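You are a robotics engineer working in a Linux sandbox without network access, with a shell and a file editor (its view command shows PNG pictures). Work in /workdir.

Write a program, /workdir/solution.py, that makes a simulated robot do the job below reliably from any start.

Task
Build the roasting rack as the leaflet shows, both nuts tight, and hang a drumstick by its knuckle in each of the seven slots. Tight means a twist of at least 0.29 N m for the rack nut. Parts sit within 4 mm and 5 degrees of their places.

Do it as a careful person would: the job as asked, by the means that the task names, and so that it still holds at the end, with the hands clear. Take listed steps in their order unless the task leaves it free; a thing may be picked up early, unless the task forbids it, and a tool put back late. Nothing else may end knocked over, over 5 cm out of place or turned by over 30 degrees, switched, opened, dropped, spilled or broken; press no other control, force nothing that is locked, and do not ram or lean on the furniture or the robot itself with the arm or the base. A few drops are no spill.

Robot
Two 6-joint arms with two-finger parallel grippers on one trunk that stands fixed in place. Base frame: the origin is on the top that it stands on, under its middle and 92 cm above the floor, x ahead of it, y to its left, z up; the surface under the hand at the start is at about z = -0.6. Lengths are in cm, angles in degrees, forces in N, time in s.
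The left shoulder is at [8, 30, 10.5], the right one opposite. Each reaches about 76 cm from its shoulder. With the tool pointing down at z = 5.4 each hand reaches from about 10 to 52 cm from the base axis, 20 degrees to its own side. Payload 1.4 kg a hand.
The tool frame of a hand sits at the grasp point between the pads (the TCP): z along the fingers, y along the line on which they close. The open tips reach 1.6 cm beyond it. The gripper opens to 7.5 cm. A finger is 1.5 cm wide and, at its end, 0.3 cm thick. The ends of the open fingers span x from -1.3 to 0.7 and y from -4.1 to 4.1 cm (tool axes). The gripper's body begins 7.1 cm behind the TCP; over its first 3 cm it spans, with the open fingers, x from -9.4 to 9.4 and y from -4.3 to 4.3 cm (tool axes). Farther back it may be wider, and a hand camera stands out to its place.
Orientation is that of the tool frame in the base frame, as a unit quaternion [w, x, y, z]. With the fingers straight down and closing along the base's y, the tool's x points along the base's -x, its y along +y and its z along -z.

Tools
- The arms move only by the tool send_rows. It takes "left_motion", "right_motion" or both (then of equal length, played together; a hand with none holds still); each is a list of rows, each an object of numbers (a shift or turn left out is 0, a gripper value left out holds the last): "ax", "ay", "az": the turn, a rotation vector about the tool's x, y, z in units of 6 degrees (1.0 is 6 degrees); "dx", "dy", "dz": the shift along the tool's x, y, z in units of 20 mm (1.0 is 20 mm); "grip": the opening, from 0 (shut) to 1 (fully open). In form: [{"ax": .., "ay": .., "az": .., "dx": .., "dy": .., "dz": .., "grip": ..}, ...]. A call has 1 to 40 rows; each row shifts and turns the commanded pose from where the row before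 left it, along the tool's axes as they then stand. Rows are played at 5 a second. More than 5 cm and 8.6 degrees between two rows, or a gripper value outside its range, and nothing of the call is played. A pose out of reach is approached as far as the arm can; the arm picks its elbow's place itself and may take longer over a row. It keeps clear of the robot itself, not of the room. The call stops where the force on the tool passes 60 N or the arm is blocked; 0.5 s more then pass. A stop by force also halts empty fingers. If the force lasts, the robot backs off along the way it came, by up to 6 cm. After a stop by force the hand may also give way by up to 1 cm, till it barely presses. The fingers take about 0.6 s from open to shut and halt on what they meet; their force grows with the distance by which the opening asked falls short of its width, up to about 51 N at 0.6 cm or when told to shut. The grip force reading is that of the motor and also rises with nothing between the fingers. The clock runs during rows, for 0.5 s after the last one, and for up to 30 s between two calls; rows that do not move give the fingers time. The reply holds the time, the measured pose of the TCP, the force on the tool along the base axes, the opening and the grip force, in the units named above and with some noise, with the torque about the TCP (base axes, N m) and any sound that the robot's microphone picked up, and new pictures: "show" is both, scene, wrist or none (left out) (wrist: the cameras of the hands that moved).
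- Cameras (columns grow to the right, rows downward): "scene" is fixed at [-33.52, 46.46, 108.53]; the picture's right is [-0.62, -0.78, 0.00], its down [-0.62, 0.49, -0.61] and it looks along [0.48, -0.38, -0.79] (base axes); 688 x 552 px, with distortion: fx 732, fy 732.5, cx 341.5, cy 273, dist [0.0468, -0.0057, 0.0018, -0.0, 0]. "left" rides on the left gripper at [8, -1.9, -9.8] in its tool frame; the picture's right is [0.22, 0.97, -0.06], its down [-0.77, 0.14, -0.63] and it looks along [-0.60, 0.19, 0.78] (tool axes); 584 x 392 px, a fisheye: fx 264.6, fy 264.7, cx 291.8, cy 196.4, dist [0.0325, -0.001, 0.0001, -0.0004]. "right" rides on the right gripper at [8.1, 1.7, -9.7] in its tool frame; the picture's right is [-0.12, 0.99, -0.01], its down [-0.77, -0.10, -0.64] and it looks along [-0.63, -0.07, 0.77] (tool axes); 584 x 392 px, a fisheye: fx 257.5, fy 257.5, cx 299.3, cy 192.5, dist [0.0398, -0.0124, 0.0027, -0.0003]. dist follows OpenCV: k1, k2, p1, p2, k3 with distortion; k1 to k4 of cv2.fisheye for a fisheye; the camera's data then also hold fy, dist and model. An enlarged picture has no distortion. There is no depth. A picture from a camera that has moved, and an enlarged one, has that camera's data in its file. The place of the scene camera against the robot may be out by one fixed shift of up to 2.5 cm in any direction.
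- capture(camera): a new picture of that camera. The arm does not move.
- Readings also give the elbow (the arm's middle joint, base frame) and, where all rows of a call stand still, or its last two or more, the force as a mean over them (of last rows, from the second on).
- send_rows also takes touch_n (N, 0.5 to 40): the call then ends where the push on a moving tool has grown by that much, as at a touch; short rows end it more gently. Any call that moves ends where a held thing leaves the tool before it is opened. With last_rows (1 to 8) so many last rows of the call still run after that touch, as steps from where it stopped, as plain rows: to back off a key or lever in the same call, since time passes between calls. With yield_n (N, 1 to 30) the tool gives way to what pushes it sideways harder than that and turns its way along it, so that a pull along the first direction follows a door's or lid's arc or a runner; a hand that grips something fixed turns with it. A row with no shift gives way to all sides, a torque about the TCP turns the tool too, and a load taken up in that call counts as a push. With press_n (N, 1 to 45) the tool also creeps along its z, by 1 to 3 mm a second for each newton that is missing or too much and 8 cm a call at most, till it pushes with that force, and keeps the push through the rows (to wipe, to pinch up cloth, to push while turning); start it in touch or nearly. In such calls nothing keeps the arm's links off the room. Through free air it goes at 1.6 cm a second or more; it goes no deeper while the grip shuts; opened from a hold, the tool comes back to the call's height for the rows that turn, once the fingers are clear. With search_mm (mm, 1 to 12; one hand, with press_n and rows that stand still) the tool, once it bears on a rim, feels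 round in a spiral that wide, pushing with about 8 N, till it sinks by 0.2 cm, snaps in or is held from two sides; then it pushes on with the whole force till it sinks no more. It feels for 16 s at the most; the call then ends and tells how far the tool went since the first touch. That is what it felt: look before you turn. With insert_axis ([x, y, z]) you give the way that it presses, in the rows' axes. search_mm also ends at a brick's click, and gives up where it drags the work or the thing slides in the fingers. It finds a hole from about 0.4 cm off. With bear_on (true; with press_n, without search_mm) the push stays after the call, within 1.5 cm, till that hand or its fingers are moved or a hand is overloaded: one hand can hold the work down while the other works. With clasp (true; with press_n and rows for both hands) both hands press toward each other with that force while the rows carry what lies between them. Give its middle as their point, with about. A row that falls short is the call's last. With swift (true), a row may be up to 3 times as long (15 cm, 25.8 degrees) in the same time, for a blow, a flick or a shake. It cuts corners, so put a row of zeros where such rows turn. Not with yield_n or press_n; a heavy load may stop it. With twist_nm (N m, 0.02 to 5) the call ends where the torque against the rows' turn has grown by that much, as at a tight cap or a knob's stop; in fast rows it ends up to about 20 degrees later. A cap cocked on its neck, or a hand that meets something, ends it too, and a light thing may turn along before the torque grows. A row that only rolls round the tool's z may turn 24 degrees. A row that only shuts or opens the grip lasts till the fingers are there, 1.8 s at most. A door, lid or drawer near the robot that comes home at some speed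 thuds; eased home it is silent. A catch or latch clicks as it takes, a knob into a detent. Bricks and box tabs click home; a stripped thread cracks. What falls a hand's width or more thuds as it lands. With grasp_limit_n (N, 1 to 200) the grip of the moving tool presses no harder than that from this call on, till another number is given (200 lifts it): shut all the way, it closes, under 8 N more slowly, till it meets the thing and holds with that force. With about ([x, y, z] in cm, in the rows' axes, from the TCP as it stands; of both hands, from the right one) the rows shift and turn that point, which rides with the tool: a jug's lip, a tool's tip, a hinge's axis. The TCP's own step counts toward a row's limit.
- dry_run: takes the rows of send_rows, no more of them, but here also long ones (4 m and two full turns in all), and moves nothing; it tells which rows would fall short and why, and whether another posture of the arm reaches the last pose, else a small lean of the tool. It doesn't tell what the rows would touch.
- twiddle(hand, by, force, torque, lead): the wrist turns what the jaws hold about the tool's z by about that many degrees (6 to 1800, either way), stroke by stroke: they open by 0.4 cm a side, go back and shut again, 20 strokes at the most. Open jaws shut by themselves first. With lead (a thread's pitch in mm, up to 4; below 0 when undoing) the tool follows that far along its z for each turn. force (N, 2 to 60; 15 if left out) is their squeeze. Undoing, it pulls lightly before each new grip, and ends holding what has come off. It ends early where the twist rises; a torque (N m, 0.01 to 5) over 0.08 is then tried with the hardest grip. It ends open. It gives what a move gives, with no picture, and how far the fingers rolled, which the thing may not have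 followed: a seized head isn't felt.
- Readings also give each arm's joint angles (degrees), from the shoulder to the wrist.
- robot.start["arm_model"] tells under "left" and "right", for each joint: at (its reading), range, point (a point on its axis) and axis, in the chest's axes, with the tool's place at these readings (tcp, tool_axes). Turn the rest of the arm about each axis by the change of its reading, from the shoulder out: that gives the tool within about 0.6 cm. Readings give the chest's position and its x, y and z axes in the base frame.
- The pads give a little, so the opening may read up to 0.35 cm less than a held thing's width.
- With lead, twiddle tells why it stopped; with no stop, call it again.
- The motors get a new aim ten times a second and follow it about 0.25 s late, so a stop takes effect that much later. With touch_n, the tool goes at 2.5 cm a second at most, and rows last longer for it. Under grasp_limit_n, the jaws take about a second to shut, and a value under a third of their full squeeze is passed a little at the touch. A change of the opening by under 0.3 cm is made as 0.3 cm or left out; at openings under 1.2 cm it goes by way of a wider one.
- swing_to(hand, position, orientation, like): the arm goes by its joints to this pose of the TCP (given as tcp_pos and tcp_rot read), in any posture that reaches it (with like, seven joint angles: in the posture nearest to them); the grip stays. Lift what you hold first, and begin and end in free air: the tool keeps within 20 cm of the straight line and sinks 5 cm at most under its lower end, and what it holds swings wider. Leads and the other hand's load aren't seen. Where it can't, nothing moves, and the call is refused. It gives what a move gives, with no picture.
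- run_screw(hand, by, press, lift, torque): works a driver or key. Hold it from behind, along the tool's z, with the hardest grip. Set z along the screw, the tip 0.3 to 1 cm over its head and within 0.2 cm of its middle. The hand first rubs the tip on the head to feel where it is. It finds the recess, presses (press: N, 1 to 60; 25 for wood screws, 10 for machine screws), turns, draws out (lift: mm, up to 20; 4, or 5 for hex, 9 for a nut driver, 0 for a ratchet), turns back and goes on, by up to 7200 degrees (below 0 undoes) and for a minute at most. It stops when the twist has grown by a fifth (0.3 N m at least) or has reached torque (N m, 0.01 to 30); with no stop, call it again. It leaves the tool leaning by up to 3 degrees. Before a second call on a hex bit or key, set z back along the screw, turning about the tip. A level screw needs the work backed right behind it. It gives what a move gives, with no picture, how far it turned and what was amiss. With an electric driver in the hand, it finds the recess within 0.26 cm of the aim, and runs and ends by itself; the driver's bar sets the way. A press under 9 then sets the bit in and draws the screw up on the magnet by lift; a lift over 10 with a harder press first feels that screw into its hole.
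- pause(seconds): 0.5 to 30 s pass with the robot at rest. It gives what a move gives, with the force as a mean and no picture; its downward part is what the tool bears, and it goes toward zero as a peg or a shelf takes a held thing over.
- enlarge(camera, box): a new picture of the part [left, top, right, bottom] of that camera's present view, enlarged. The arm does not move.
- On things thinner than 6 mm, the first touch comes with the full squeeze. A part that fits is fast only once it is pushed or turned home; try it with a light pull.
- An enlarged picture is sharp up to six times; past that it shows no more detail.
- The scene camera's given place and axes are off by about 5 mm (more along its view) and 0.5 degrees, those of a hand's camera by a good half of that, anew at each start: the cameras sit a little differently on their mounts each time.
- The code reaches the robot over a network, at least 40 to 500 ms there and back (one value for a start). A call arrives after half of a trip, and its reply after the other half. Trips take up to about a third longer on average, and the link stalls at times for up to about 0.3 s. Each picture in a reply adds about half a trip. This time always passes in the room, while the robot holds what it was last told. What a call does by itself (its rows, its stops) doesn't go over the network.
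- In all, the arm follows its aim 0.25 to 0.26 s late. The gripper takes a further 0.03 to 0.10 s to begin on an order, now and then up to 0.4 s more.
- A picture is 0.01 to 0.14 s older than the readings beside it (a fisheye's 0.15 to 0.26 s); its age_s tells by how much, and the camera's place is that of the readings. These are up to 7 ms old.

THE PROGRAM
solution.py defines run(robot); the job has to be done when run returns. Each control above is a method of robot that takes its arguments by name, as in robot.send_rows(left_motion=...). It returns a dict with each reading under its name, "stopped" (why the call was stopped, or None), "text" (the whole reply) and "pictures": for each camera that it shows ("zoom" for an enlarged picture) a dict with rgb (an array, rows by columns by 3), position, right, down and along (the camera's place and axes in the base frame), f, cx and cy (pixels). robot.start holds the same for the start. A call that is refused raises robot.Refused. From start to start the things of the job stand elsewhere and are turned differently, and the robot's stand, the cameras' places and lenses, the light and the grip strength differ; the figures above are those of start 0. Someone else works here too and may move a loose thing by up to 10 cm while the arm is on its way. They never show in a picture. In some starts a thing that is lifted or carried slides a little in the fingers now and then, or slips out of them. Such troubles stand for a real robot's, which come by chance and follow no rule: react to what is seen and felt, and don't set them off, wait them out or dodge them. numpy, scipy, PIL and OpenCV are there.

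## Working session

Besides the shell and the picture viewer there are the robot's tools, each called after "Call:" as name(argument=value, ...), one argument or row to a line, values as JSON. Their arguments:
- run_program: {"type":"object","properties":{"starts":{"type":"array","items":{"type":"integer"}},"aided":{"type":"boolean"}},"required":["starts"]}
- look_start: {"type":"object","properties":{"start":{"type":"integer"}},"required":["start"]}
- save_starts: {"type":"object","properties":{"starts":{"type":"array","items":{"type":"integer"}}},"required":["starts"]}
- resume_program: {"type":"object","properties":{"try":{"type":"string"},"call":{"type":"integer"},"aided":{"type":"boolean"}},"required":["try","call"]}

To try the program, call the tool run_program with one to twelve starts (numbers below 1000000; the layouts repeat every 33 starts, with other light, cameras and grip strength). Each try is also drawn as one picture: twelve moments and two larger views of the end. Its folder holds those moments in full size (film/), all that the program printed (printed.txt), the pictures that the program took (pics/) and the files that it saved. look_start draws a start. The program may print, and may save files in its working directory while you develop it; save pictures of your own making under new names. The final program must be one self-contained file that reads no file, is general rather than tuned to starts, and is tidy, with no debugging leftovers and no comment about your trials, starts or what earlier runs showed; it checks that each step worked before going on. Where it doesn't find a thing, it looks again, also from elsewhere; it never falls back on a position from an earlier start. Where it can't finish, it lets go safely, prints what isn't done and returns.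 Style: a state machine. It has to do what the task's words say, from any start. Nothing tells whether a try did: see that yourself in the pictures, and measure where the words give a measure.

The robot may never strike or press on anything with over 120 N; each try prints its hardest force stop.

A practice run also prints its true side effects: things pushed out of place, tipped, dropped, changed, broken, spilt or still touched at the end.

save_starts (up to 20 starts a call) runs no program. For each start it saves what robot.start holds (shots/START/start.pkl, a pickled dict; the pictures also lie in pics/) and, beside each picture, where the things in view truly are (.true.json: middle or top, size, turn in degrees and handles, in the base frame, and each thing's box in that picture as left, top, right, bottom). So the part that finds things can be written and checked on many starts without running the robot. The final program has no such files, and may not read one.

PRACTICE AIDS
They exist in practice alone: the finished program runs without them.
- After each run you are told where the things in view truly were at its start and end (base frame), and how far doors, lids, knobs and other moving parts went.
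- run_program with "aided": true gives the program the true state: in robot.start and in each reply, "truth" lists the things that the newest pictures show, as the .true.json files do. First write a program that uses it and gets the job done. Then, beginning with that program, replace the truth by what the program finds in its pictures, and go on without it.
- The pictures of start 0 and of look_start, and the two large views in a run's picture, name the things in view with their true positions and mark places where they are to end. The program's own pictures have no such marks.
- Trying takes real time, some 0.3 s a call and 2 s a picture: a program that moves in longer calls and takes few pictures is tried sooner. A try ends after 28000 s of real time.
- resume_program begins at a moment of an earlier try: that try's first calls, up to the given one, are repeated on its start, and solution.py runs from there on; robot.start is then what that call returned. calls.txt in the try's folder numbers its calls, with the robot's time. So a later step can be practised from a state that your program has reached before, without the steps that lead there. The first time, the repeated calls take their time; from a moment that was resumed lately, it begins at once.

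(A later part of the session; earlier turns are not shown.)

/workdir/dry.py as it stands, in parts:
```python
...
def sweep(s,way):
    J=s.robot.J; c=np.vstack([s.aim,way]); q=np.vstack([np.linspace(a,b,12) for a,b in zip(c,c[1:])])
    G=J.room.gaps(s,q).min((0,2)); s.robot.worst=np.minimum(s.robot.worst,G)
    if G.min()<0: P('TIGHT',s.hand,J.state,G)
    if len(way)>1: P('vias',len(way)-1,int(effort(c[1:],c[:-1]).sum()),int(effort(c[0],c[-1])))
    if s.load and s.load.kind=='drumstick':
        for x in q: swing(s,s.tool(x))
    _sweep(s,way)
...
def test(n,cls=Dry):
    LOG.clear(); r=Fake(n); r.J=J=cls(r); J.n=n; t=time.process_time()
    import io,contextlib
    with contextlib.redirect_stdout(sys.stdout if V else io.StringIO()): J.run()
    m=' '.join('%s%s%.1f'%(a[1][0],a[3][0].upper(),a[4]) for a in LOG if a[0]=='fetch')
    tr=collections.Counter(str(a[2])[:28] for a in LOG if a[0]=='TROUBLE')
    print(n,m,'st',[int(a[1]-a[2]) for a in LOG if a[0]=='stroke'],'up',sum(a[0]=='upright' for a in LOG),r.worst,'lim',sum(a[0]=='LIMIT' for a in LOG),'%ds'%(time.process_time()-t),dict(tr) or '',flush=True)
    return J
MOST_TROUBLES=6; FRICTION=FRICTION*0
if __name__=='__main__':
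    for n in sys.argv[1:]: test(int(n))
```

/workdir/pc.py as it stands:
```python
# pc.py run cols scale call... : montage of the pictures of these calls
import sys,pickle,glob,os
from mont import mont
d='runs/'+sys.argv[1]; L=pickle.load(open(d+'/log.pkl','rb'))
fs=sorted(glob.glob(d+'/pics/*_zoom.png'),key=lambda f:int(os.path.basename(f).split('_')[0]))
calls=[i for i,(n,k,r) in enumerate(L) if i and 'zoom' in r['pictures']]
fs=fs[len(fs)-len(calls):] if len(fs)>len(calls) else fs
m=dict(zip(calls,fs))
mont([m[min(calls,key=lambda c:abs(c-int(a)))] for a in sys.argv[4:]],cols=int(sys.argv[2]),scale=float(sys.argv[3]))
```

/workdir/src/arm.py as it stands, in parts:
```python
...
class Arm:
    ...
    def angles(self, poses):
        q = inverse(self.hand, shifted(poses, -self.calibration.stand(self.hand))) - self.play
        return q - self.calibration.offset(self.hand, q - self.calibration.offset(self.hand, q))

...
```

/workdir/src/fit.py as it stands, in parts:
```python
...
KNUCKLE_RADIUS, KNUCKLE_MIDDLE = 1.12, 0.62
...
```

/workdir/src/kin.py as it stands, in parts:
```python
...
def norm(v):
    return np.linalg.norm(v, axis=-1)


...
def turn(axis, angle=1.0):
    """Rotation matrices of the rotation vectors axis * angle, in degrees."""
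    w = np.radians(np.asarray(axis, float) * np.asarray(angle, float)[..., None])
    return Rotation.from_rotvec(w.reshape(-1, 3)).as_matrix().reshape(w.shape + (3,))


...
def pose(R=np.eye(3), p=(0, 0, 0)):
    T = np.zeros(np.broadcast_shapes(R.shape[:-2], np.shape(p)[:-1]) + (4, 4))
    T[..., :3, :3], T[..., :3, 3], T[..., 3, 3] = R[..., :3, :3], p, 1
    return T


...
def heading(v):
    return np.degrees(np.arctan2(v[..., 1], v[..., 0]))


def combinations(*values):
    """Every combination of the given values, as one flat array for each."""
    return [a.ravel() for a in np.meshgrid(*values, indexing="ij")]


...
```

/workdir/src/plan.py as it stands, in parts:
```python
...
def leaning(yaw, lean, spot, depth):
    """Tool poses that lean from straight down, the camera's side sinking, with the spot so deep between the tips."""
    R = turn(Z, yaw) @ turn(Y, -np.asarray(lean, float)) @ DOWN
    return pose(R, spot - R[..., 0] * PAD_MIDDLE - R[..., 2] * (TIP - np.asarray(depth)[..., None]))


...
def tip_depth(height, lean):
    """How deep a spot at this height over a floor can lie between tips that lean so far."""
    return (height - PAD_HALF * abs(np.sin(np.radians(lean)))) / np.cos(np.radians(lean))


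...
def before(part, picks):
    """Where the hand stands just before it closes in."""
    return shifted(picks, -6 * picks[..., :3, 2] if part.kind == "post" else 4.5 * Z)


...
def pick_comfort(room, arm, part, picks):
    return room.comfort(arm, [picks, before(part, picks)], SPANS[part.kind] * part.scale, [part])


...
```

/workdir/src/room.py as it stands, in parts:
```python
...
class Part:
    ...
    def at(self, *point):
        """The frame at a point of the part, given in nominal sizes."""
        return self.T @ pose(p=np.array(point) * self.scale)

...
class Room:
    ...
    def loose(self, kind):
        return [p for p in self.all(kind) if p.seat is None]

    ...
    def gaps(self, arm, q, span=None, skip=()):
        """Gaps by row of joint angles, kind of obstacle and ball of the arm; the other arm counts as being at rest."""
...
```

```bash
cd /workdir && cat > /tmp/t25b.py <<'E'
import sys
src=open('/workdir/dry.py').read().replace("if __name__=='__main__'","if 0")
exec(src)
MOST_TROUBLES=1
J=test(25)
room=J.room
p=min(room.loose('drumstick'),key=lambda p:norm(p.T[:2,3]-(19,-23.3)))
for arm in J.arms:
    side, lean, roll = combinations((1, -1), range(-50, 61, 10), (0, -8, 8,-15,15))
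    knuckle, axis = p.at(0, 0, KNUCKLE_MIDDLE)[:3, 3], p.T[:3, 2]
    picks = pose(turn(axis, roll), knuckle) @ leaning(heading(np.outer(side, axis)), lean, np.zeros(3), tip_depth(1.05 * p.scale - abs(roll) / 50, lean))
    c=pick_comfort(room,arm,p,picks)
    for k in np.argsort(-c)[:8]:
        q=arm.angles(picks[k][None]); q2=arm.angles(before(p,picks[k])[None]); g=room.gaps(arm,q,4,[p])[0]; g2=room.gaps(arm,q2,4,[p])[0]
        print(arm.hand,side[k],lean[k],roll[k],'%.2f'%c[k],q[0],g[:,14:].min(1),g[:,14:].argmin(1)+14,g2.min(1))
E
python /tmp/t25b.py
```

```text
25 pL1.0 pR1.0 rL1.5 rR0.7 nR1.5 nR1.4 dR1.0 dL1.0 dR0.7 st [170, 150] up 6 [ 1.2 -0.7  2.9  9.   1.2] lim 0 13s {'no hand can move the drumsti': 1}
left -1 40 15 -0.04 [-66.8  53.9  52.3  57.1 -38.3 -39.3] [-0.1  6.   2.7  3.4 19.2] [25 21 18 47 35] [-0.9  6.5  4.7  0.7 17.4]
left -1 30 0 -0.05 [-72.9  49.6  57.3  53.4 -19.6 -40.4] [-0.1  3.1  3.8  2.9 19.4] [33 21 19 47 35] [-0.   3.3  4.9  0.4 18.3]
left -1 40 8 -0.47 [-68.5  47.5  64.   46.5 -33.  -39. ] [-0.7  5.2  2.9  3.7 20. ] [33 21 36 47 35] [-0.8  5.7  4.8  1.4 19.3]
left -1 50 15 -0.51 [-64.6  45.6  72.2  36.2 -44.9 -34.6] [-0.8  7.5  0.7  6.5 20.9] [25 21 36 47 35] [-0.9  7.7  4.7  4.2 20.3]
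left -1 30 -8 -0.66 [-75.   43.3  69.3  42.6 -12.9 -40.5] [-1.   2.7  3.4  5.  20.2] [34 21 19 47 35] [-0.8  2.8  4.8  2.5 19.5]
left -1 20 -8 -0.70 [-77.3  53.2  49.2  60.4  -5.8 -39.7] [-1.1  1.3  3.6  4.6 18.6] [38 21 19 47 36] [-1.2  1.3  4.7  1.9 14.9]
left -1 20 -15 -0.81 [-79.3  47.4  61.1  50.3   0.5 -39.4] [-1.2  1.   3.2  5.5 19.6] [38 21 19 47 35] [-1.5  1.   4.6  1.6 18.1]
left -1 50 8 -0.86 [-66.2  41.2  80.1  27.9 -39.8 -35.3] [-1.3  6.8  0.3  6.8 21.3] [25 21 36 47 35] [-1.3  7.2  4.8  4.7 20.8]
right 1 50 0 -0.04 [-16.6 -44.2 160.5  53.7  49.6  84.3] [ 3.  -0.5  0.3 46.6 -0.4] [20 48 36 40 34] [ 3.   0.2  4.8 46.4 -1.2]
right -1 0 8 -0.05 [  10.   -24.8  146.8   63.8    4.5 -118.6] [ 2.2  0.9  3.4 41.8 -1.5] [37 21 18 36 21] [ 3.1  0.9  4.6 40.  -1.2]
right 1 0 15 -0.05 [ 25.7  -4.8 133.4  60.2  11.6  45.8] [-0.1  3.7  3.  38.7  1.3] [22 36 15 45 36] [-1.8  5.   4.5 38.   1.9]
right -1 -40 8 -0.06 [-38.7 -17.9 160.7  55.4  36.9 -66.8] [ 5.  -1.6 -0.5 46.6 -1.1] [14 48 20 40 31] [ 4.3 -0.9  4.  44.4 -2.7]
right 1 40 8 -0.07 [ -5.5 -35.7 154.1  52.   40.1  70.7] [ 1.7  0.4  3.1 46.9 -0.1] [20 36 36 20 37] [ 1.9  0.4  4.8 45.  -1.5]
right 1 -40 15 -0.10 [ 41.3  29.  112.6  79.9  -4.3  33. ] [-1.   8.2 -0.8 29.3  2.9] [24 39 21 45 36] [-1.   7.6  3.7 27.6  2.3]
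right 1 60 0 -0.12 [-31.6 -30.4 161.5  61.   59.4 110.6] [ 4.5 -1.2 -2.2 44.7 -1.5] [20 48 36 40 34] [ 4.3  0.2  2.3 43.8 -0.7]
right -1 -50 8 -0.13 [-48.1  -3.2 161.5  52.3  42.1 -52.4] [ 5.  -1.3 -2.  50.8 -0.9] [14 48 20 40 34] [ 4.4 -1.1  2.5 46.6 -2.3]
```

```bash
cd /workdir && cat src/find.py src/fit.py
```

```text
# ---------------------------------------------------------------- searching
CELL, COUNTER = 0.2, ((2, -75), (62, 55))
# The ways in which a part may rest, and how far it may be from them.
RESTS = {
    "rail": [(pose(p=Z * z), (0.2, 0.2, 0.4, 1, 1, 1)) for z in (2.2, 0.8)],
    "post": [(pose(p=Z * 0.5), (0.2, 0.2, 0.3, 0.1, 0.1, 23)), (pose(turn(Y, 90), (-7, 0, 1.1)), (0.4, 0.4, 0.5, 3, 3, 2))],
    "nut": [(pose(p=Z * 0.5), (0.2, 0.2, 0.3, 0, 0, 0)), (pose(turn(Y, 90), (-0.9, 0, 1.7)), (0.2, 0.2, 0.3, 0, 0, 8))],
    "drumstick": [(pose(turn(Y, 95), (4.5, 0, 1.9)), (0.3, 0.3, 0.4, 3, 3, 3))],
}


def trust(view, points):
    """How much a view counts at these points: the more, the nearer and the steeper it sees them."""
    shown = cv2.erode(view.shows(points).astype(np.uint8), np.ones((5, 5)))
    return np.float32(shown * view.eye[2] ** 4 / norm(points - view.eye) ** 6)


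def peaks(score, count, apart):
    """Rows and columns of the highest summits that lie so many cm apart."""
    r, c = np.nonzero((score == ndimage.maximum_filter(score, int(2 * apart / CELL))) & (score > 0.1))
    return np.c_[r, c][np.argsort(-score[r, c])[:count]]


def level_matches(views, outline, rest, scale, count):
    """Poses in which an outline, as seen from above, lies best on the edges that the views agree on."""
    ends, cues = facing_edges(outline, scale, apply(inv(rest), 300 * Z))
    ends, cues = apply(rest, ends[::1 + len(ends) // 70]), cues[::1 + len(ends) // 70]
    points, slopes, weights = grid(*COUNTER, CELL, np.median(ends[..., 2])), 0, 1e-6
    for view in views:
        image, weight = blur(sample(view.colours(), view.project(points)), 0.8), trust(view, points)[..., None]
        slopes += weight * np.dstack([cv2.Sobel(image, cv2.CV_32F, *d, scale=0.3) for d in ((1, 0), (0, 1))])
        weights += weight
    slopes, strengths, pad, (rows, cols) = slopes / weights, {}, int(16 / CELL), points.shape[:2]
    best, best_yaw = np.zeros((2, rows, cols), np.float32)
    for yaw in np.arange(0, 360, 20 / norm(ends[..., :2]).max()):
        turned, score = ends @ turn(Z, yaw).T, np.zeros_like(best)
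        ways = np.round(heading(turned[:, 0] - turned[:, 1]) / 15) % 24
        for (c, r, _), way, cue in zip(np.round(turned.mean(1) / CELL).astype(int) + pad, ways, cues):
            if (way, *cue) not in strengths:
                strengths[(way, *cue)] = np.pad(edge_strength(slopes, turn(Z, 15 * way)[:2, 0], cue), pad).astype(np.float32)
            score += strengths[(way, *cue)][r:r + rows, c:c + cols]
        best_yaw[score > best] = yaw
        best = np.maximum(best, score)
    return [pose(turn(Z, best_yaw[r, c]), points[r, c] * (1, 1, 0)) @ rest for r, c in peaks(best / len(ends), count, 2.2)]


def upright_matches(views, rest, count):
    """Poses at which the views agree on the two sides of a thin upright bar."""
    floor, scores = grid(*COUNTER, CELL, 0), []
    for z in (4, 7, 10, 12.5):
        points, score, weights = floor + Z * z, 0, 0.3
        for view in views:
            shown = view.shows(points)
            p = points[shown]
            sight = unit(p - view.eye)
            along = unit(view.project(p + Z) - view.project(p))
            sides = [edge_strength(view.slopes(view.project(p + d * unit(np.cross(sight, Z))), 2), along, np.zeros(3)) for d in (-0.7, 0.7)]
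            weight, both = np.zeros((2, *shown.shape))
            weight[shown], both[shown] = np.minimum(3 * norm(sight[:, :2]), 1) * (25 / norm(p - view.eye)) ** 2, np.minimum(*sides)
            score, weights = score + weight * both, weights + weight
        scores.append(score / weights)
    return [shifted(rest, floor[r, c]) for r, c in peaks(np.prod(scores, 0) ** (1 / len(scores)), count, 2.2)]


def best_views(views, points, count=5):
    """The views that show these points whole and largest."""
    return sorted(views, key=lambda v: -v.shows(points).mean() ** 2 * v.f / norm(points.mean(0) - v.eye))[:count]


def confirm(views, kind, guess, scale, spread, scale_spread=0.0):
    points = apply(guess, OUTLINES[kind][:, :3] * scale)
    return Fit(OUTLINES[kind], best_views(views, points), guess, scale, pose(p=points.mean(0)), spread, scale_spread)


def find_tray(views):
    """Fits of the tray to pairs of sockets; their distance gives the scale of all parts."""
    sockets = [T[:3, 3] for T in level_matches(views, SOCKET, pose(), 1.0, 6)]
    return [confirm(views, "tray", pose(turn(Z, heading(a - b)), (a + b) / 2), norm(a - b) / (2 * SOCKET_X), (0.1, 0.1, 0, 0, 0, 0.5), 0.01)
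            for a in sockets for b in sockets if a[1] < b[1] and abs(norm(a - b) / (2 * SOCKET_X) - 1) < 0.14]


def find(views, kind, scale, count, fallen=False):
    """Fits of a kind of part at the places where it seems to be; one that may have fallen can rest in more ways."""
    fits = []
    for rest, spread in RESTS[kind] if fallen else RESTS[kind][:1]:
        if kind == "post" and rest[2, 2] > 0.5:
            guesses = upright_matches(views, rest, count)
        else:
            guesses = level_matches(views, OUTLINES[kind], rest, scale, count)
        fits += [confirm(views, kind, guess, scale, spread) for guess in guesses]
    return fits


def relief(views, floor):
    """Heights of the tall things on a raster: at each cell the level at which the views' patterns agree best."""
    levels, greys, scores = np.arange(29.0), [blur(v.tones().mean(-1), 1.2) for v in views], []
    for z in levels:
        points, total, squares, count = floor + Z * z, 0, 0, 0
        for view, grey in zip(views, greys):
            seen = np.float32((trust(view, points) > 0) & (norm(points - view.eye) < 3.2 * (view.eye[2] - z)))
            image = sample(grey, view.project(points))
            detail = image - blur(image, 2)
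            detail *= seen / np.sqrt(blur(detail ** 2, 2.5) + 0.02 ** 2)
            total, squares, count = total + detail, squares + detail ** 2, count + seen
        scores.append(blur((total ** 2 - squares) / (count * (count - 1) + 4), 2))
    heights = levels[np.argmax(scores, 0)] * (np.max(scores, 0) > 0.35)
    patches = ndimage.label(heights > 6)[0]
    return heights * (patches > 0) * (np.bincount(patches.ravel())[patches] > 25)


# ------------------------------------------------------------------- shapes
# Nominal sizes; all parts share one scale, which is measured. Origins: the middle of the tray's, a post's and a
# nut's bottom, of the rail's top, and of the underside of a drumstick's knuckle. In the finished rack z is up.
TRAY_HALF, TRAY_FLOOR, TRAY_RIM = np.array([14.6, 7.0]), 0.4, 2.0
SOCKET_X, SOCKET_TOP, SOCKET_FLOOR = 12.1, 3.0, 0.45
POST_WIDTH, POST_SHOULDER, POST_LENGTH = 1.17, 13.5, 15.0
RAIL_HALF, RAIL_THICKNESS, SLOT_PITCH, SLOT_HALF, SLOT_END = np.array([13.5, 3.0]), 0.3, 5.8, 0.8, 0.9
NUT_RADIUS, NUT_HEIGHT = 1.3, 1.8
KNUCKLE_RADIUS, KNUCKLE_MIDDLE = 1.12, 0.62
DRUMSTICK_PROFILE = ((-10.4, 0), (-10.28, 0.55), (-9.8, 1.3), (-8.88, 1.8), (-7.5, 1.96), (-5.9, 1.78), (-4.1, 1.28),
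                     (-2.55, 0.78), (-1.4, 0.6), (-0.7, 0.58), (0, 0.68), (0.2, 1.08), (0.6, 1.13), (1.05, 1.03),
                     (1.22, 0.7), (1.27, 0))
SLOTS = [(SLOT_PITCH * (k - 1.5), -1) for k in range(4)] + [(SLOT_PITCH * (k - 1), 1) for k in range(3)]
# How a part's colour differs from what lies beside it, where that is known.
ANY, BRIGHTER, REDDER = (0, 0, 0), (1, 0, 0), (0, 0.4, 0.25)


def edges(a, b, first, second, sharp, cue):
    """Rows of short edge pieces: both ends, the faces' normals right and left, whether it is a crease, its cue."""
    a, b, first, second = np.broadcast_arrays(a, b, first, second)
    rows = []
    for p, q, m, n in zip(a, b, first, second):
        cuts = np.linspace(p, q, 1 + math.ceil(norm(q - p) / 0.7))
        rows += [np.r_[u, v, m, n, sharp, cue] for u, v in zip(cuts, cuts[1:])]
    return np.reshape(rows, (-1, 16))


def ring(radius, sides, centre):
    return turn(Z, (np.arange(sides) + 0.5) * 360 / sides) @ X * radius + centre


def rim(corners, cue=ANY):
    """Edges round a level face that lies to the left of the corners' way."""
    return edges(corners, np.roll(corners, -1, 0), Z, Z, 1, cue)


def lathe(profile, sides, creases=(), cue=ANY):
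    """Edges of a turned body, from heights and radii that run from its bottom to its top."""
    rings = [ring(r, sides, Z * z) for z, r in profile]
    faces = [unit(np.cross(np.roll(a + b, -1, 0) - a - b, b - a)) for a, b in zip(rings, rings[1:])]
    along = [edges(a, b, n, np.roll(n, 1, 0), sides == 4, cue) for a, b, n in zip(rings, rings[1:], faces) if abs(n[0, 2]) < 0.95]
    around = [edges(rings[k], np.roll(rings[k], -1, 0), faces[k - 1], faces[k], k in creases, cue) for k in range(1, len(faces))]
    return np.vstack(along + around)


def rail_corners():
    corners = []
    for side in (-1, 1):
        notches = [(x + dx * SLOT_HALF, y) for x, s in SLOTS if s == side
                   for dx, y in ((-1, RAIL_HALF[1]), (-1, SLOT_END), (1, SLOT_END), (1, RAIL_HALF[1]))]
        corners += [(-side * x, side * y, 0) for x, y in [RAIL_HALF * (-1, 1), *notches, RAIL_HALF]]
    return np.array(corners)


DIAGONAL = math.sqrt(0.5)
STUD_PROFILE = ((POST_SHOULDER + RAIL_THICKNESS, 0.3), (POST_LENGTH - 0.15, 0.3), (POST_LENGTH, 0.2), (POST_LENGTH, 0))
BAR = lathe([(z, r * POST_WIDTH * DIAGONAL) for z, r in ((0, 0), (0, 1), (POST_SHOULDER, 1), (POST_SHOULDER, 0))], 4, (1, 2))
SOCKET = np.vstack([rim(ring(width * DIAGONAL, 4, Z * SOCKET_TOP)[::way], BRIGHTER) for width, way in ((2.1, 1), (1.3, -1))])
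OUTLINES = {
    "tray": np.vstack([SOCKET + np.r_[[x, 0, 0] * 2, np.zeros(10)] for x in (-SOCKET_X, SOCKET_X)]),
    "post": np.vstack([np.repeat(BAR, np.where(BAR[:, 2] == BAR[:, 5], 4, 1), 0), lathe(STUD_PROFILE, 12, (2,))]),
    "rail": np.vstack([rim(rail_corners())] + [rim(ring(0.43, 10, X * x)[::-1]) for x in (-SOCKET_X, SOCKET_X)]),
    "nut": lathe(((0.48, 0), (0.48, 1.27), (NUT_HEIGHT - 0.2, 1.27), (NUT_HEIGHT, 1.16), (NUT_HEIGHT, 0)), 20, (3,)),
    "drumstick": np.vstack([lathe(DRUMSTICK_PROFILE[:9], 24, cue=REDDER), lathe(DRUMSTICK_PROFILE[8:], 16)]),
}
OUTLINES["knuckle"] = np.repeat(lathe(DRUMSTICK_PROFILE[10:], 16), 2, 0)
OUTLINES["stud"] = np.repeat(lathe(STUD_PROFILE, 12, (2,)), 2, 0)
OUTLINES["standing post"] = OUTLINES["post"][OUTLINES["post"][:, 2] > SOCKET_TOP]
OUTLINES["frame"] = np.vstack([OUTLINES["tray"]] + [OUTLINES["standing post"] + np.r_[[x, 0, SOCKET_FLOOR] * 2, np.zeros(10)]
                                                    for x in (-SOCKET_X, SOCKET_X)])


def facing_edges(outline, scale, eye):
    """The pieces of an outline that show from a point: their ends, in the part's frame like the point, and their cues."""
    ends = outline[:, :6].reshape(-1, 2, 3) * scale
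    sight = eye - ends.mean(1)
    first, second = (sight * outline[:, 6:9]).sum(1) > 0, (sight * outline[:, 9:12]).sum(1) > 0
    keep = (first != second) | (first & (outline[:, 12] > 0))
    keep &= norm(np.cross(unit(sight), unit(ends[:, 1] - ends[:, 0]))) > 0.3
    return np.where(second[:, None, None], ends, ends[:, ::-1])[keep], outline[keep, 13:]


def visible_edges(outline, T, scale, view):
    ends, cues = facing_edges(outline, scale, apply(inv(T), view.eye))
    shown = view.shows(apply(T, ends)).all(1)
    return ends[shown], cues[shown]


def edge_strength(slopes, along, cue):
    """From 0 to 1: how clearly these colour slopes make an edge that runs in the given direction."""
    u, v = along[..., :1], along[..., 1:]
    across, lengthwise = slopes[..., :3] * v - slopes[..., 3:] * u, slopes[..., :3] * u + slopes[..., 3:] * v
    contrast = np.maximum(np.where(cue.any(-1), (across * cue).sum(-1) - abs((lengthwise * cue).sum(-1)),
                                   norm(across) - 1.5 * norm(lengthwise)), 0)
    return contrast / (contrast + 0.06)


class Fit:
    """A part's pose, found by laying its outline on the edges in some views.

    The spread says how far it may lie from the guess: three shifts and three turns in the given frame.
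    The support is the share of the outline that lies on an edge."""

    def __init__(self, outline, views, guess, scale, frame, spread, scale_spread=0.0):
        self.outline, self.views, self.guess, self.frame = outline, views, guess, frame
        self.first_scale, self.spread = scale, np.maximum(np.r_[spread, scale_spread], 1e-5)
        self.T, self.scale, self.support, self.merit, self.pieces = guess, scale, 0.0, -1.0, 0
        for start in self.candidates():
            self.refine(start)

    def placed(self, x):
        return self.frame @ pose(turn(x[..., 3:6]), x[..., :3]) @ inv(self.frame) @ self.guess

    def candidates(self):
        """The guess, and the best few of many poses around it."""
        x = np.random.default_rng(0).uniform(-2, 2, (1500, 7)) * self.spread * (1, 1, 1, 1, 1, 1, 0)
        poses, score = self.placed(x), np.zeros(len(x))
        levers = norm(np.cross(apply(inv(self.frame) @ self.guess, self.outline[:, :3])[:, None], np.eye(3))).mean(0)
        reach = self.spread[:6] * np.r_[1, 1, 1, np.radians(levers)]
        coarse = float(np.clip(np.sort(reach)[-3:].mean() / 3, 0.04, 0.25))
        for view in self.views:
            ends, cue = visible_edges(self.outline, self.guess, self.scale, view)
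            if len(ends):
                every = 1 + len(ends) // 80
                uv = view.project(np.einsum("mij,nkj->mnki", poses[:, :3, :3], ends[::every]) + poses[:, None, None, :3, 3])
                slopes = view.slopes(uv.mean(2), coarse * np.median(view.magnification(apply(self.guess, ends))))
                score += edge_strength(slopes, unit(uv[:, :, 1] - uv[:, :, 0]), cue[::every]).sum(1) * every
        chosen = [np.zeros(7)]
        for k in np.argsort(-score)[:60]:
            if len(chosen) < 5 and min(norm((x[k] - c)[:6] / self.spread[:6] * reach) for c in chosen) > 2 * coarse:
                chosen.append(x[k])
        return chosen

    def matches(self, view, x, reach):
        """For each visible piece: how far off the nearest edge is, how clear it is, and how the piece moves with x."""
        T, scale = self.placed(x), self.first_scale * (1 + x[6])
        ends, cue = visible_edges(self.outline, T, scale, view)
        middle, uv = ends.mean(1), view.project(apply(T, ends))
        size, along = view.magnification(apply(T, middle)), unit(uv[:, 1] - uv[:, 0])
        if not len(ends):
            return np.zeros(0), np.zeros(0), np.zeros(0), np.zeros((0, 9))
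        across, grain = along[:, ::-1] * (1, -1), 0.02 + 0.7 / size
        offsets = np.linspace(-1, 1, 21) * (reach + 2 * grain)[:, None]
        spots = uv[:, :1] + (uv[:, 1:] - uv[:, :1]) * np.linspace(0.15, 0.85, 4)[:, None]
        spots = spots[:, None] + (offsets * size[:, None])[..., None, None] * across[:, None, None]
        strength = edge_strength(view.slopes(spots, np.median(size) * (reach / 10 + 0.01)).mean(2), along[:, None], cue[:, None])
        peaks = strength[:, 1:-1] * (strength[:, 1:-1] >= np.maximum(strength[:, :-2], strength[:, 2:]))
        n, k = np.arange(len(ends)), 1 + (peaks * np.exp(-np.linspace(-0.9, 0.9, 19) ** 2)).argmax(1)
        before, top, after = strength[n, k - 1], strength[n, k], strength[n, k + 1]
        between = np.clip(0.5 * (before - after) / np.minimum(before + after - 2 * top, -1e-9), -0.5, 0.5)
        nudges = np.diag([1e-3] * 3 + [1e-2] * 3 + [1e-4])
        moved = [view.project(apply(P, middle * (1 + d[6]))) for P, d in zip(self.placed(x + nudges), nudges)]
        J = ((moved - view.project(apply(T, middle))) * across).sum(-1).T / np.diag(nudges) / size[:, None]
        return offsets[n, k] + between * (offsets[:, 1] - offsets[:, 0]), peaks[n, k - 1], grain, np.c_[J, across]

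    def refine(self, start):
        """Draw the outline onto the edges, each view being allowed a small shift; keep the result if it is the best."""
        apart = any(norm(v.eye - self.views[0].eye) > 0.1 for v in self.views)
        spread = np.r_[self.spread, np.repeat([v.doubt if apart else 1e-4 for v in self.views], 2)]
        x = np.r_[start, np.zeros(2 * len(self.views))]
        for reach in (0.35, 0.25, 0.15, 0.08, 0.04, 0.02):
            H, g, agreement = np.diag(spread ** -2.0), -x / spread ** 2, []
            for k, view in enumerate(self.views):
                own = np.r_[:7, 7 + 2 * k, 8 + 2 * k]
                off, clarity, grain, J = self.matches(view, x[:7], reach + norm(x[own[7:]]))
                off = off - J[:, 7:] @ x[own[7:]]
                agreement.append(clarity / (1 + (off / (1.5 * grain + reach / 2)) ** 2) ** 2)
                weighted = J.T * agreement[-1] / (1.5 * grain) ** 2
                H[np.ix_(own, own)] += weighted @ J
                g[own] += weighted @ off
            x += np.linalg.solve(H, g)
        agreement = np.concatenate(agreement)
        merit = (agreement.sum() - 0.1 * ((x / spread) ** 2).sum()) / (len(agreement) + 5)
        if merit > self.merit and len(agreement):
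            self.T, self.scale, self.merit = self.placed(x[:7]), self.first_scale * (1 + x[6]), merit
            self.support, self.pieces = float((agreement > 0.2).mean()), len(agreement)


def refit(outline, views, guess, scale, frame, spread, wider=4):
    """A fit near the guess or, where that is clearly better, so many times farther from it."""
    near = Fit(outline, views, guess, scale, frame, spread)
    if near.support > 0.85:
        return near
    far = Fit(outline, views, guess, scale, frame, np.multiply(spread, wider))
    far = Fit(outline, views, far.T, scale, frame, spread)
    return far if far.support > near.support + 0.1 else near
```

```bash
cd /workdir && grep -h -E "TROUBLE|SOUND" runs/023_*/out.txt | cut -c1-150 | head -90; grep -l "left the tool" runs/*/out.txt runs/*/printed.txt runs/*/calls.txt 2>/dev/null
```

```text
[184] TROUBLE stand_post the post is not where it was
[204] TROUBLE stand_post no hand can move the post
[214] TROUBLE stand_post no hand can move the post
[214] TROUBLE stand_post no hand can move the post
[214] TROUBLE stand_post no hand can move the post
[225] TROUBLE stand_post no hand can move the post
[225] TROUBLE stand_post no hand can move the post
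[225] TROUBLE stand_post no hand can move the post
[237] TROUBLE stand_post no hand can move the post
[238] TROUBLE stand_post no hand can move the post
[492] TROUBLE fit_nut the nut is not where it was
[494] TROUBLE recover the arm fell short
[496] TROUBLE recover the arm fell short
[498] TROUBLE recover the arm fell short
[500] TROUBLE recover the arm fell short
[502] TROUBLE recover the arm fell short
[504] TROUBLE recover the arm fell short
[1065] TROUBLE hang_drumstick the drumstick is not where it was
[161] TROUBLE lay_rail the rail has moved
[481] TROUBLE fit_nut the nut has moved
[716] TROUBLE hang_drumstick the arm fell short
[782] TROUBLE hang_drumstick the drumstick is not in the fingers as it should be
[786] TROUBLE hang_drumstick the drumstick is not in the fingers as it should be
[804] TROUBLE hang_drumstick stopped in row 25 (left hand): the held thing left the tool; the commanded pose is now the measured one
[833] TROUBLE hang_drumstick the rail is not where it was
[837] SOUND 0.0, 1.0, 0.0], [0.0, 0.0, 1.0]] | heard: thud, thud | stopped in row 14 (left hand): the held thing lef
[838] TROUBLE check stopped in row 14 (left hand): the held thing left the tool; the commanded pose is now the measured one
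[867] TROUBLE hang_drumstick the drumstick is not where it was
[900] TROUBLE hang_drumstick the drumstick is not where it was
[588] TROUBLE fit_nut the nut does not get tight
[527] TROUBLE fit_nut the nut does not go in
[664] TROUBLE fit_nut the nut does not go in
[889] TROUBLE hang_drumstick the drumstick is not where it was
[1117] TROUBLE hang_drumstick no hand can move the drumstick
[1120] TROUBLE hang_drumstick no hand can move the drumstick
[1120] TROUBLE hang_drumstick no hand can move the drumstick
[1120] TROUBLE hang_drumstick no hand can move the drumstick
[1126] TROUBLE hang_drumstick no hand can move the drumstick
[1126] TROUBLE hang_drumstick no hand can move the drumstick
[1126] TROUBLE hang_drumstick no hand can move the drumstick
[625] TROUBLE hang_drumstick there is no free way
[629] TROUBLE hang_drumstick there is no free way
[641] TROUBLE hang_drumstick the drumstick is not where it was
[661] TROUBLE hang_drumstick there is no free way
[670] TROUBLE hang_drumstick the drumstick is not in the fingers as it should be
[682] TROUBLE hang_drumstick the drumstick is not where it was
[703] TROUBLE hang_drumstick there is no free way
[707] TROUBLE hang_drumstick there is no free way
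[719] TROUBLE hang_drumstick the drumstick is not where it was
[738] TROUBLE hang_drumstick there is no free way
runs/015_start0/out.txt
runs/019_start0/out.txt
runs/020_start0/out.txt
runs/023_start2/out.txt
runs/023_start2/printed.txt
```

```bash
cd /workdir && cat lg.sh; ./lg.sh 023_start1 130 206 | cut -c1-170; ls runs/023_start1 | head -30
```

```text
#!/bin/bash
# lg.sh run from to [pattern to drop]
awk -v a=$2 -v b=$3 '{n=substr($1,2)+0; if(n>=a&&n<=b)print}' /workdir/runs/$1/out.txt | grep -v -E "${4:-cand|STATE choose| time }" | sed -e 's/  */ /g' -e 's/\[ /[/g' -e 's/ \]/]/g' -e 's/ sag .*//' | cut -c1-170
[133] fit20 post [23.27 -22.43 4.89] d [0. -0. 0.23] [0.94 0.2 1.85] sup 0.94 0.54 93 LL
[133] fit21 tray [22.92 -11.48 -0.] d [0.07 0. -0.] [0. 0. -0.01] sup 0.97 0.62 40 LL
[140] fit22 post [23.04 -22.93 3.02] d [-0. 0.01 0.01] [0.12 0.1 0.05] sup 0.90 0.53 96 LL
[140] fit23 tray [22.86 -11.51 -0.] d [-0.06 -0.02 -0.] [0. -0. 0.01] sup 1.00 0.74 31 LL
[140] above [0.1 -0.06 0.2]
[144] fit24 post [23.02 -22.9 3.09] d [0.01 -0. 0.01] [-0.03 0.11 0.05] sup 0.89 0.54 96 LL
[144] fit25 tray [22.94 -11.52 -0.] d [0.07 -0.01 0.] [-0. 0. 0.] sup 0.97 0.65 30 LL
[144] above [0.01 -0.02 0.28]
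[145] below [-0.09 -0.06 -0.2] [-0.7 -0.8 9.6]
[149] fit26 post [22.94 -22.94 2.86] d [-0.02 -0. 0.] [0.03 -0.39 0.07] sup 0.84 0.52 96 LL
[149] fit27 tray [22.8 -11.51 -0.] d [-0.14 0.01 -0.] [-0. 0. 0.03] sup 1.00 0.74 31 LL
[149] above [0.07 -0.07 0.05]
[150] below [-0.06 -0.01 -0.38] [-0.2 0.1 6.9]
[154] fit28 post [22.94 -22.83 2.91] d [0.02 -0.05 0.13] [0.43 -0.22 1.65] sup 0.94 0.56 97 LL
[154] fit29 tray [22.86 -11.52 -0.] d [0.06 -0.01 0.] [0. 0. -0.01] sup 0.96 0.67 28 LL
[154] above [0.01 0.04 0.1]
[155] below [-0.03 -0.02 -0.47] [-0.1 0.5 6.1]
[162] fit30 post [22.94 -22.87 3.03] d [-0. 0.01 0.01] [-0.02 0.05 0.08] sup 0.92 0.59 97 LL
[162] fit31 tray [22.86 -11.51 -0.] d [0. 0.01 -0.] [-0. -0. -0.] sup 0.97 0.70 30 LL
[162] above [0. -0. 0.21]
[163] below [-0.01 0.03 -0.46] [0.7 0.3 4.8]
[170] fit32 post [22.93 -22.9 3.03] d [0. -0.01 0.01] [0.03 0.04 0.05] sup 0.95 0.55 97 LL
[170] fit33 tray [22.85 -11.51 -0.] d [-0.01 0. -0.] [-0. 0. 0.02] sup 1.00 0.74 31 LL
[170] above [0. -0.04 0.21]
[171] below [-0.02 -0.03 -0.47] [0.2 0.2 5.6]
[177] fit34 post [23.04 -22.76 2.93] d [-0.02 0.02 0.01] [0.01 -0.35 0.06] sup 0.98 0.63 96 LL
[177] fit35 tray [22.77 -11.52 -0.] d [-0.07 -0.01 -0.] [0. -0. 0.01] sup 1.00 0.72 28 LL
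[177] above [0.19 0.11 0.11]
[178] below [0.07 0.04 -0.58] [0.2 0.3 4.1]
[179] home [2.49 0.27 1.38] [-1.7 -2.4 16.6]
[184] fit36 standing post [21.83 -23.99 0.35] d [-1.02 -1.12 -0.08] [3.2 -2.52 0.55] sup 0.39 0.22 97 L
[184] TROUBLE stand_post the post is not where it was
[184] STATE recover
[184] STATE check
[196] fit37 tray [22.87 -11.51 -0.] d [0.1 0.01 -0.] [0. 0. 0.02] sup 0.84 0.68 274 LLLLLLLL
[196] fit38 standing post [23.53 -24.58 1.05] d [1.09 -0.82 0.58] [-4.64 2.61 -1.39] sup 0.38 0.23 302 LLLLL
[196] seen post None [12.1 -0. 0.45]
[196] fit39 standing post [22.81 -0.14 0.52] d [0.03 0.07 0.13] [0.12 -0.12 0.17] sup 0.80 0.52 331 LLLLL
[196] seen post -12.10 [-12.12 0.02 0.56]
[196] STATE search
[204] adopt post [35.31 -27.15 0.52] [-1. -0.06 -0.] 0.50 0.74
[204] STATE stand_post
[204] TROUBLE stand_post no hand can move the post
[204] STATE recover
[204] STATE search
cal.pkl
calls.txt
ck_121.pkl
ck_184.pkl
ck_196.pkl
ck_204.pkl
ck_214.pkl
ck_225.pkl
ck_237.pkl
ck_238.pkl
ck_60.pkl
ck_7.pkl
film
film.png
fit001.jpg
fit002.jpg
fit003.jpg
fit004.jpg
fit005.jpg
fit006.jpg
fit007.jpg
fit008.jpg
fit009.jpg
fit010.jpg
fit011.jpg
fit012.jpg
fit013.jpg
fit014.jpg
fit015.jpg
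fit016.jpg
```

```bash
cd /workdir && grep -E "fit[0-9]+ nut" runs/023_start4/out.txt | head -12 | cut -c1-120; cat mont.py; cat src/dv.py src/rec.py
```

```text
[193]   fit30 nut [39.39 -8.75  0.71] d [-0.02  0.04 -0.  ] [ 0.  0. -0.] sup 1.00 0.54 39 L
[202]   fit31 nut [ 24.81 -15.16  16.78] d [-0.08  0.   -0.03] [ 0.04 -1.02 -0.01] sup 1.00 0.54 32 LL
[205]   fit32 nut [ 24.43 -15.28  17.09] d [-0.01  0.01  0.03] [ 0.    0.75 -0.01] sup 0.88 0.47 33 LL
[206]   fit35 nut [ 24.39 -15.08  16.95] d [-0.15 -0.01  0.18] [ 0.09 -0.56 -0.01] sup 0.95 0.51 21 LL
[212]   fit36 nut [ 24.08 -15.34  15.27] d [ 0.02 -0.01  0.02] [-0.    0.07  0.01] sup 0.94 0.56 35 LL
[218]   fit37 nut [ 24.11 -15.5   14.45] d [ 0.02 -0.14 -0.05] [-0.  0.  0.] sup 0.79 0.44 76 LL
[234]   fit38 nut [ 24.1  -15.56  14.39] d [-0.01 -0.06 -0.06] [-0. -0. -0.] sup 0.82 0.47 76 LL
[255]   fit39 nut [ 24.1  -15.6   14.31] d [ 0.01 -0.05 -0.08] [-0. -0. -0.] sup 0.80 0.45 76 LL
[273]   fit40 nut [ 24.11 -15.63  14.23] d [ 0.01 -0.02 -0.08] [-0. -0.  0.] sup 0.82 0.42 76 LL
[297]   fit41 nut [ 24.13 -15.66  14.14] d [ 0.02 -0.03 -0.09] [-0. -0.  0.] sup 0.80 0.43 76 LL
[339]   fit42 nut [ 24.14 -15.67  14.06] d [ 0.01 -0.01 -0.08] [-0. -0. -0.] sup 0.71 0.36 76 LL
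[362]   fit43 nut [ 24.01 -15.49  13.97] d [-0.14  0.19 -0.09] [-0.  0. -0.] sup 0.76 0.39 76 LL
import sys
from PIL import Image,ImageDraw
def mont(files,out='/tmp/m.png',cols=3,scale=1.0):
    ims=[Image.open(f).convert('RGB') if isinstance(f,str) else Image.fromarray(f) for f in files]
    ims=[i.resize((int(i.width*scale),int(i.height*scale)),Image.LANCZOS) for i in ims]
    w=max(i.width for i in ims);h=max(i.height for i in ims)
    W=Image.new('RGB',(w*min(cols,len(ims)),h*((len(ims)+cols-1)//cols)))
    for k,i in enumerate(ims):
        W.paste(i,(w*(k%cols),h*(k//cols)))
        if isinstance(files[k],str): ImageDraw.Draw(W).text((w*(k%cols)+3,h*(k//cols)+3),files[k].replace('runs/','').replace('/pics',''),fill=(255,255,0))
    W.save(out)
if __name__=='__main__':
    mont(sys.argv[3:],cols=int(sys.argv[1]),scale=float(sys.argv[2]))

import os as _os, traceback as _tb, sys as _sys, glob as _glob, json as _json
_out=open('out.txt','w'); _rob=None; _t0=_tm.time()
def P(*a): print('[%d]'%(len(_rob.log)-1),*['%.2f'%x if isinstance(x,float) else x for x in a],file=_out,flush=True)
_nfit=[0]; CAP=7000
def show(s,guess):
    _nfit[0]+=1; D=inv(s.frame)@s.T@inv(guess)@s.frame; views=s.views
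    P('  fit%d'%_nfit[0],[n for n,o in OUTLINES.items() if o is s.outline][0],s.T[:3,3],'d',D[:3,3],turn_of(D),'sup',s.support,float(s.merit),s.pieces,''.join('L' if v.doubt<.1 else '-' for v in views))
    ims=[]
    for v in views[-3:]:
        im=v.rgb[...,::-1].copy()
        for e in visible_edges(s.outline,s.T,s.scale,v)[0]:
            cv2.polylines(im,[np.clip(v.project(apply(s.T,np.array([e[0]*.75+e[1]*.25,e[0]*.25+e[1]*.75])))*16,-1e6,1e6).astype(np.int32).reshape(-1,1,2)],False,(0,255,0),1,cv2.LINE_AA,4)
        ims.append(cv2.resize(im,(584,584)))
    if ims: cv2.imwrite('fit%03d.jpg'%_nfit[0],np.hstack(ims))
_refit=refit
def refit(o,v,guess,*a):
    f=_refit(o,v,guess,*a); show(f,guess); return f
def dump(o):
    if isinstance(o,Rec): return 'robot'
    if isinstance(o,type) and globals().get(o.__name__) is o: return 'class '+o.__name__
    if isinstance(o,Exception): return 'trouble'
    if o is _rob.Refused: return 'class Trouble'
def checkpoint(name,J):
    V=J.__dict__.pop('views',None)
    if V: _pk.dump((J.calibration.__dict__,[v.__getstate__() for v in V],[]),open('cal.pkl','wb'))
    if name in('choose','rise','recover'): return
    P('time',_rob.log[-1][2].get('clock'),int(_tm.time()-_t0))
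    p=_pk.Pickler(open('ck_%d.pkl'%(len(_rob.log)-1+OFFSET),'wb')); p.persistent_id=dump; p.dump(J); _rob.save()
    if name==STOP or _tm.time()-_t0>CAP or len(J.troubles)>9: print('CUT'); raise KeyboardInterrupt
def restore(f):
    u=_pk.Unpickler(open(f,'rb')); u.persistent_load=lambda i:_rob if i=='robot' else Trouble() if i=='trouble' else globals()[i[6:]]; return u.load()
View.__getstate__=lambda s:dict(s.__dict__,cache={})
def run(robot):
    global _rob
    _rob=robot=Rec(robot)
    try:
        if RESUME:
            J=restore('/workdir/runs/%s/ck_%d.pkl'%(RESUME,OFFSET)); st=J.state; Job.rise=lambda s:(HOOK(s) or st)
        else: J=Job(robot)
        J.run()
    except KeyboardInterrupt: pass
    except Exception: P(_tb.format_exc()); print('EXC')
    finally: robot.save()
def HOOK(J): pass

import pickle as _pk, time as _tm
np.set_printoptions(precision=2, suppress=True, linewidth=200)
class Rec:
    def __init__(s, robot):
        s.r = robot; s.start = robot.start; s.Refused = robot.Refused; s.log = [('start', {}, s.strip(robot.start))]
    def strip(s, r):
        o = dict(r); o['pictures'] = {c: {k: v for k, v in p.items() if k != 'rgb'} for c, p in (r.get('pictures') or {}).items()}
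        return o
    def __getattr__(s, n):
        def f(**k):
            t = _tm.time(); r = getattr(s.r, n)(**k); o = s.strip(r); o['wall'] = _tm.time() - t
            s.log.append((n, k, o))
            for w in ('thud', 'crack', 'click', 'heard', 'sound'):
                if w in r['text']: i = r['text'].index(w); P('SOUND', r['text'][max(i - 40, 0):i + 60].replace('\n', ' | ')); break
            return r
        return f
    def save(s):
        _pk.dump(s.log, open('log.pkl', 'wb'))
```

```bash
cd /workdir && python pc.py 023_start4 3 0.7 193 202 205
```

```text
(no output)
```

View /tmp/m.png

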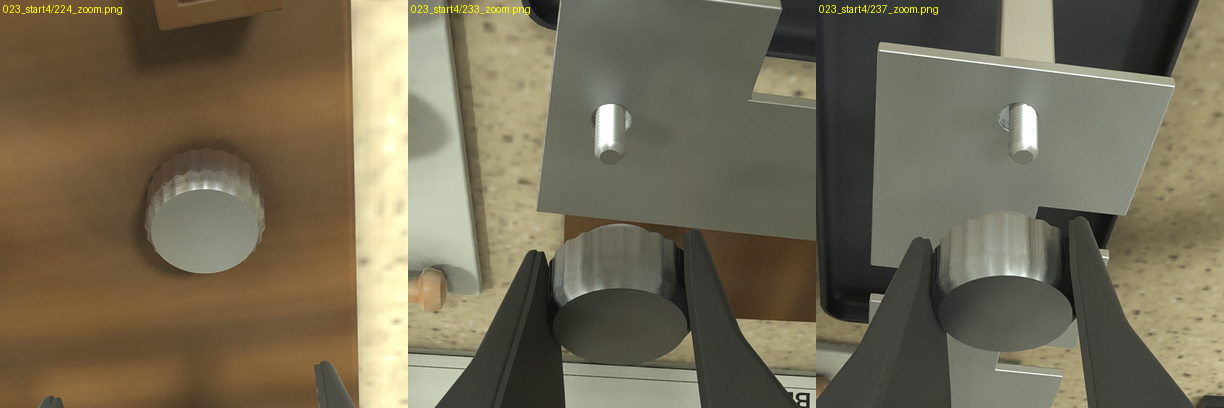

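```bash
cd /workdir && cat > /tmp/t25c.py <<'E'
import sys
src=open('/workdir/dry.py').read().replace("if __name__=='__main__'","if 0")
exec(src)
MOST_TROUBLES=1
J=test(25)
room=J.room
p=min(room.loose('drumstick'),key=lambda p:norm(p.T[:2,3]-(19,-23.3)))
for r0 in (0,-25):
  J.arms[1].rest[0]=r0
  for along in (0.62,-1.2,-3.3,-7.3):
    for arm in J.arms:
        side, lean, roll = combinations((1, -1), range(-50, 61, 10), (0, -8, 8,-15,15))
        knuckle, axis = p.at(0, 0, along)[:3, 3], p.T[:3, 2]
        picks = pose(turn(axis, roll), knuckle) @ leaning(heading(np.outer(side, axis)), lean, np.zeros(3), tip_depth(1.05 * p.scale - abs(roll) / 50, lean))
        c=pick_comfort(room,arm,p,picks)
        print(r0,along,arm.hand,[(side[k],lean[k],roll[k],round(c[k],2)) for k in np.argsort(-c)[:3]])
E
python /tmp/t25c.py | sed -e 's/np.int64//g' -e 's/np.float64//g'
```

```text
25 pL1.0 pR1.0 rL1.5 rR0.7 nR1.5 nR1.4 dR1.0 dL1.0 dR0.7 st [170, 150] up 6 [ 1.2 -0.7  2.9  9.   1.2] lim 0 13s {'no hand can move the drumsti': 1}
0 0.62 left [((-1), (40), (15), (-0.04)), ((-1), (30), (0), (-0.05)), ((-1), (40), (8), (-0.47))]
0 0.62 right [((1), (50), (0), (-0.04)), ((-1), (0), (8), (-0.05)), ((1), (0), (15), (-0.05))]
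0 -1.2 left [((-1), (40), (8), (0.01)), ((-1), (40), (15), (-0.03)), ((-1), (30), (0), (-0.03))]
0 -1.2 right [((1), (30), (15), (0.08)), ((1), (20), (15), (0.05)), ((1), (-40), (15), (-0.01))]
0 -3.3 left [((-1), (50), (15), (-0.01)), ((-1), (30), (-8), (-0.75)), ((-1), (30), (-15), (-0.75))]
0 -3.3 right [((1), (10), (15), (0.66)), ((1), (20), (15), (0.2)), ((1), (10), (8), (0.08))]
0 -7.3 left [((-1), (30), (-15), (-0.1)), ((-1), (40), (0), (-0.17)), ((-1), (50), (15), (-0.36))]
0 -7.3 right [((1), (-30), (15), (0.25)), ((1), (-20), (15), (0.14)), ((1), (40), (8), (-0.06))]
-25 0.62 left [((-1), (40), (15), (-0.04)), ((-1), (30), (0), (-0.05)), ((-1), (40), (8), (-0.47))]
-25 0.62 right [((1), (50), (0), (-0.04)), ((-1), (0), (8), (-0.05)), ((1), (0), (15), (-0.05))]
-25 -1.2 left [((-1), (40), (8), (0.17)), ((-1), (40), (15), (-0.03)), ((-1), (30), (0), (-0.03))]
-25 -1.2 right [((1), (30), (15), (0.08)), ((1), (20), (15), (0.05)), ((1), (-40), (15), (-0.01))]
-25 -3.3 left [((-1), (40), (8), (0.09)), ((-1), (50), (15), (-0.01)), ((-1), (30), (-8), (-0.75))]
-25 -3.3 right [((1), (10), (15), (0.66)), ((1), (20), (15), (0.2)), ((1), (10), (8), (0.08))]
-25 -7.3 left [((-1), (30), (-15), (-0.1)), ((-1), (40), (0), (-0.17)), ((-1), (50), (15), (-0.36))]
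-25 -7.3 right [((1), (-30), (15), (0.25)), ((1), (-20), (15), (0.14)), ((1), (40), (8), (-0.06))]
```

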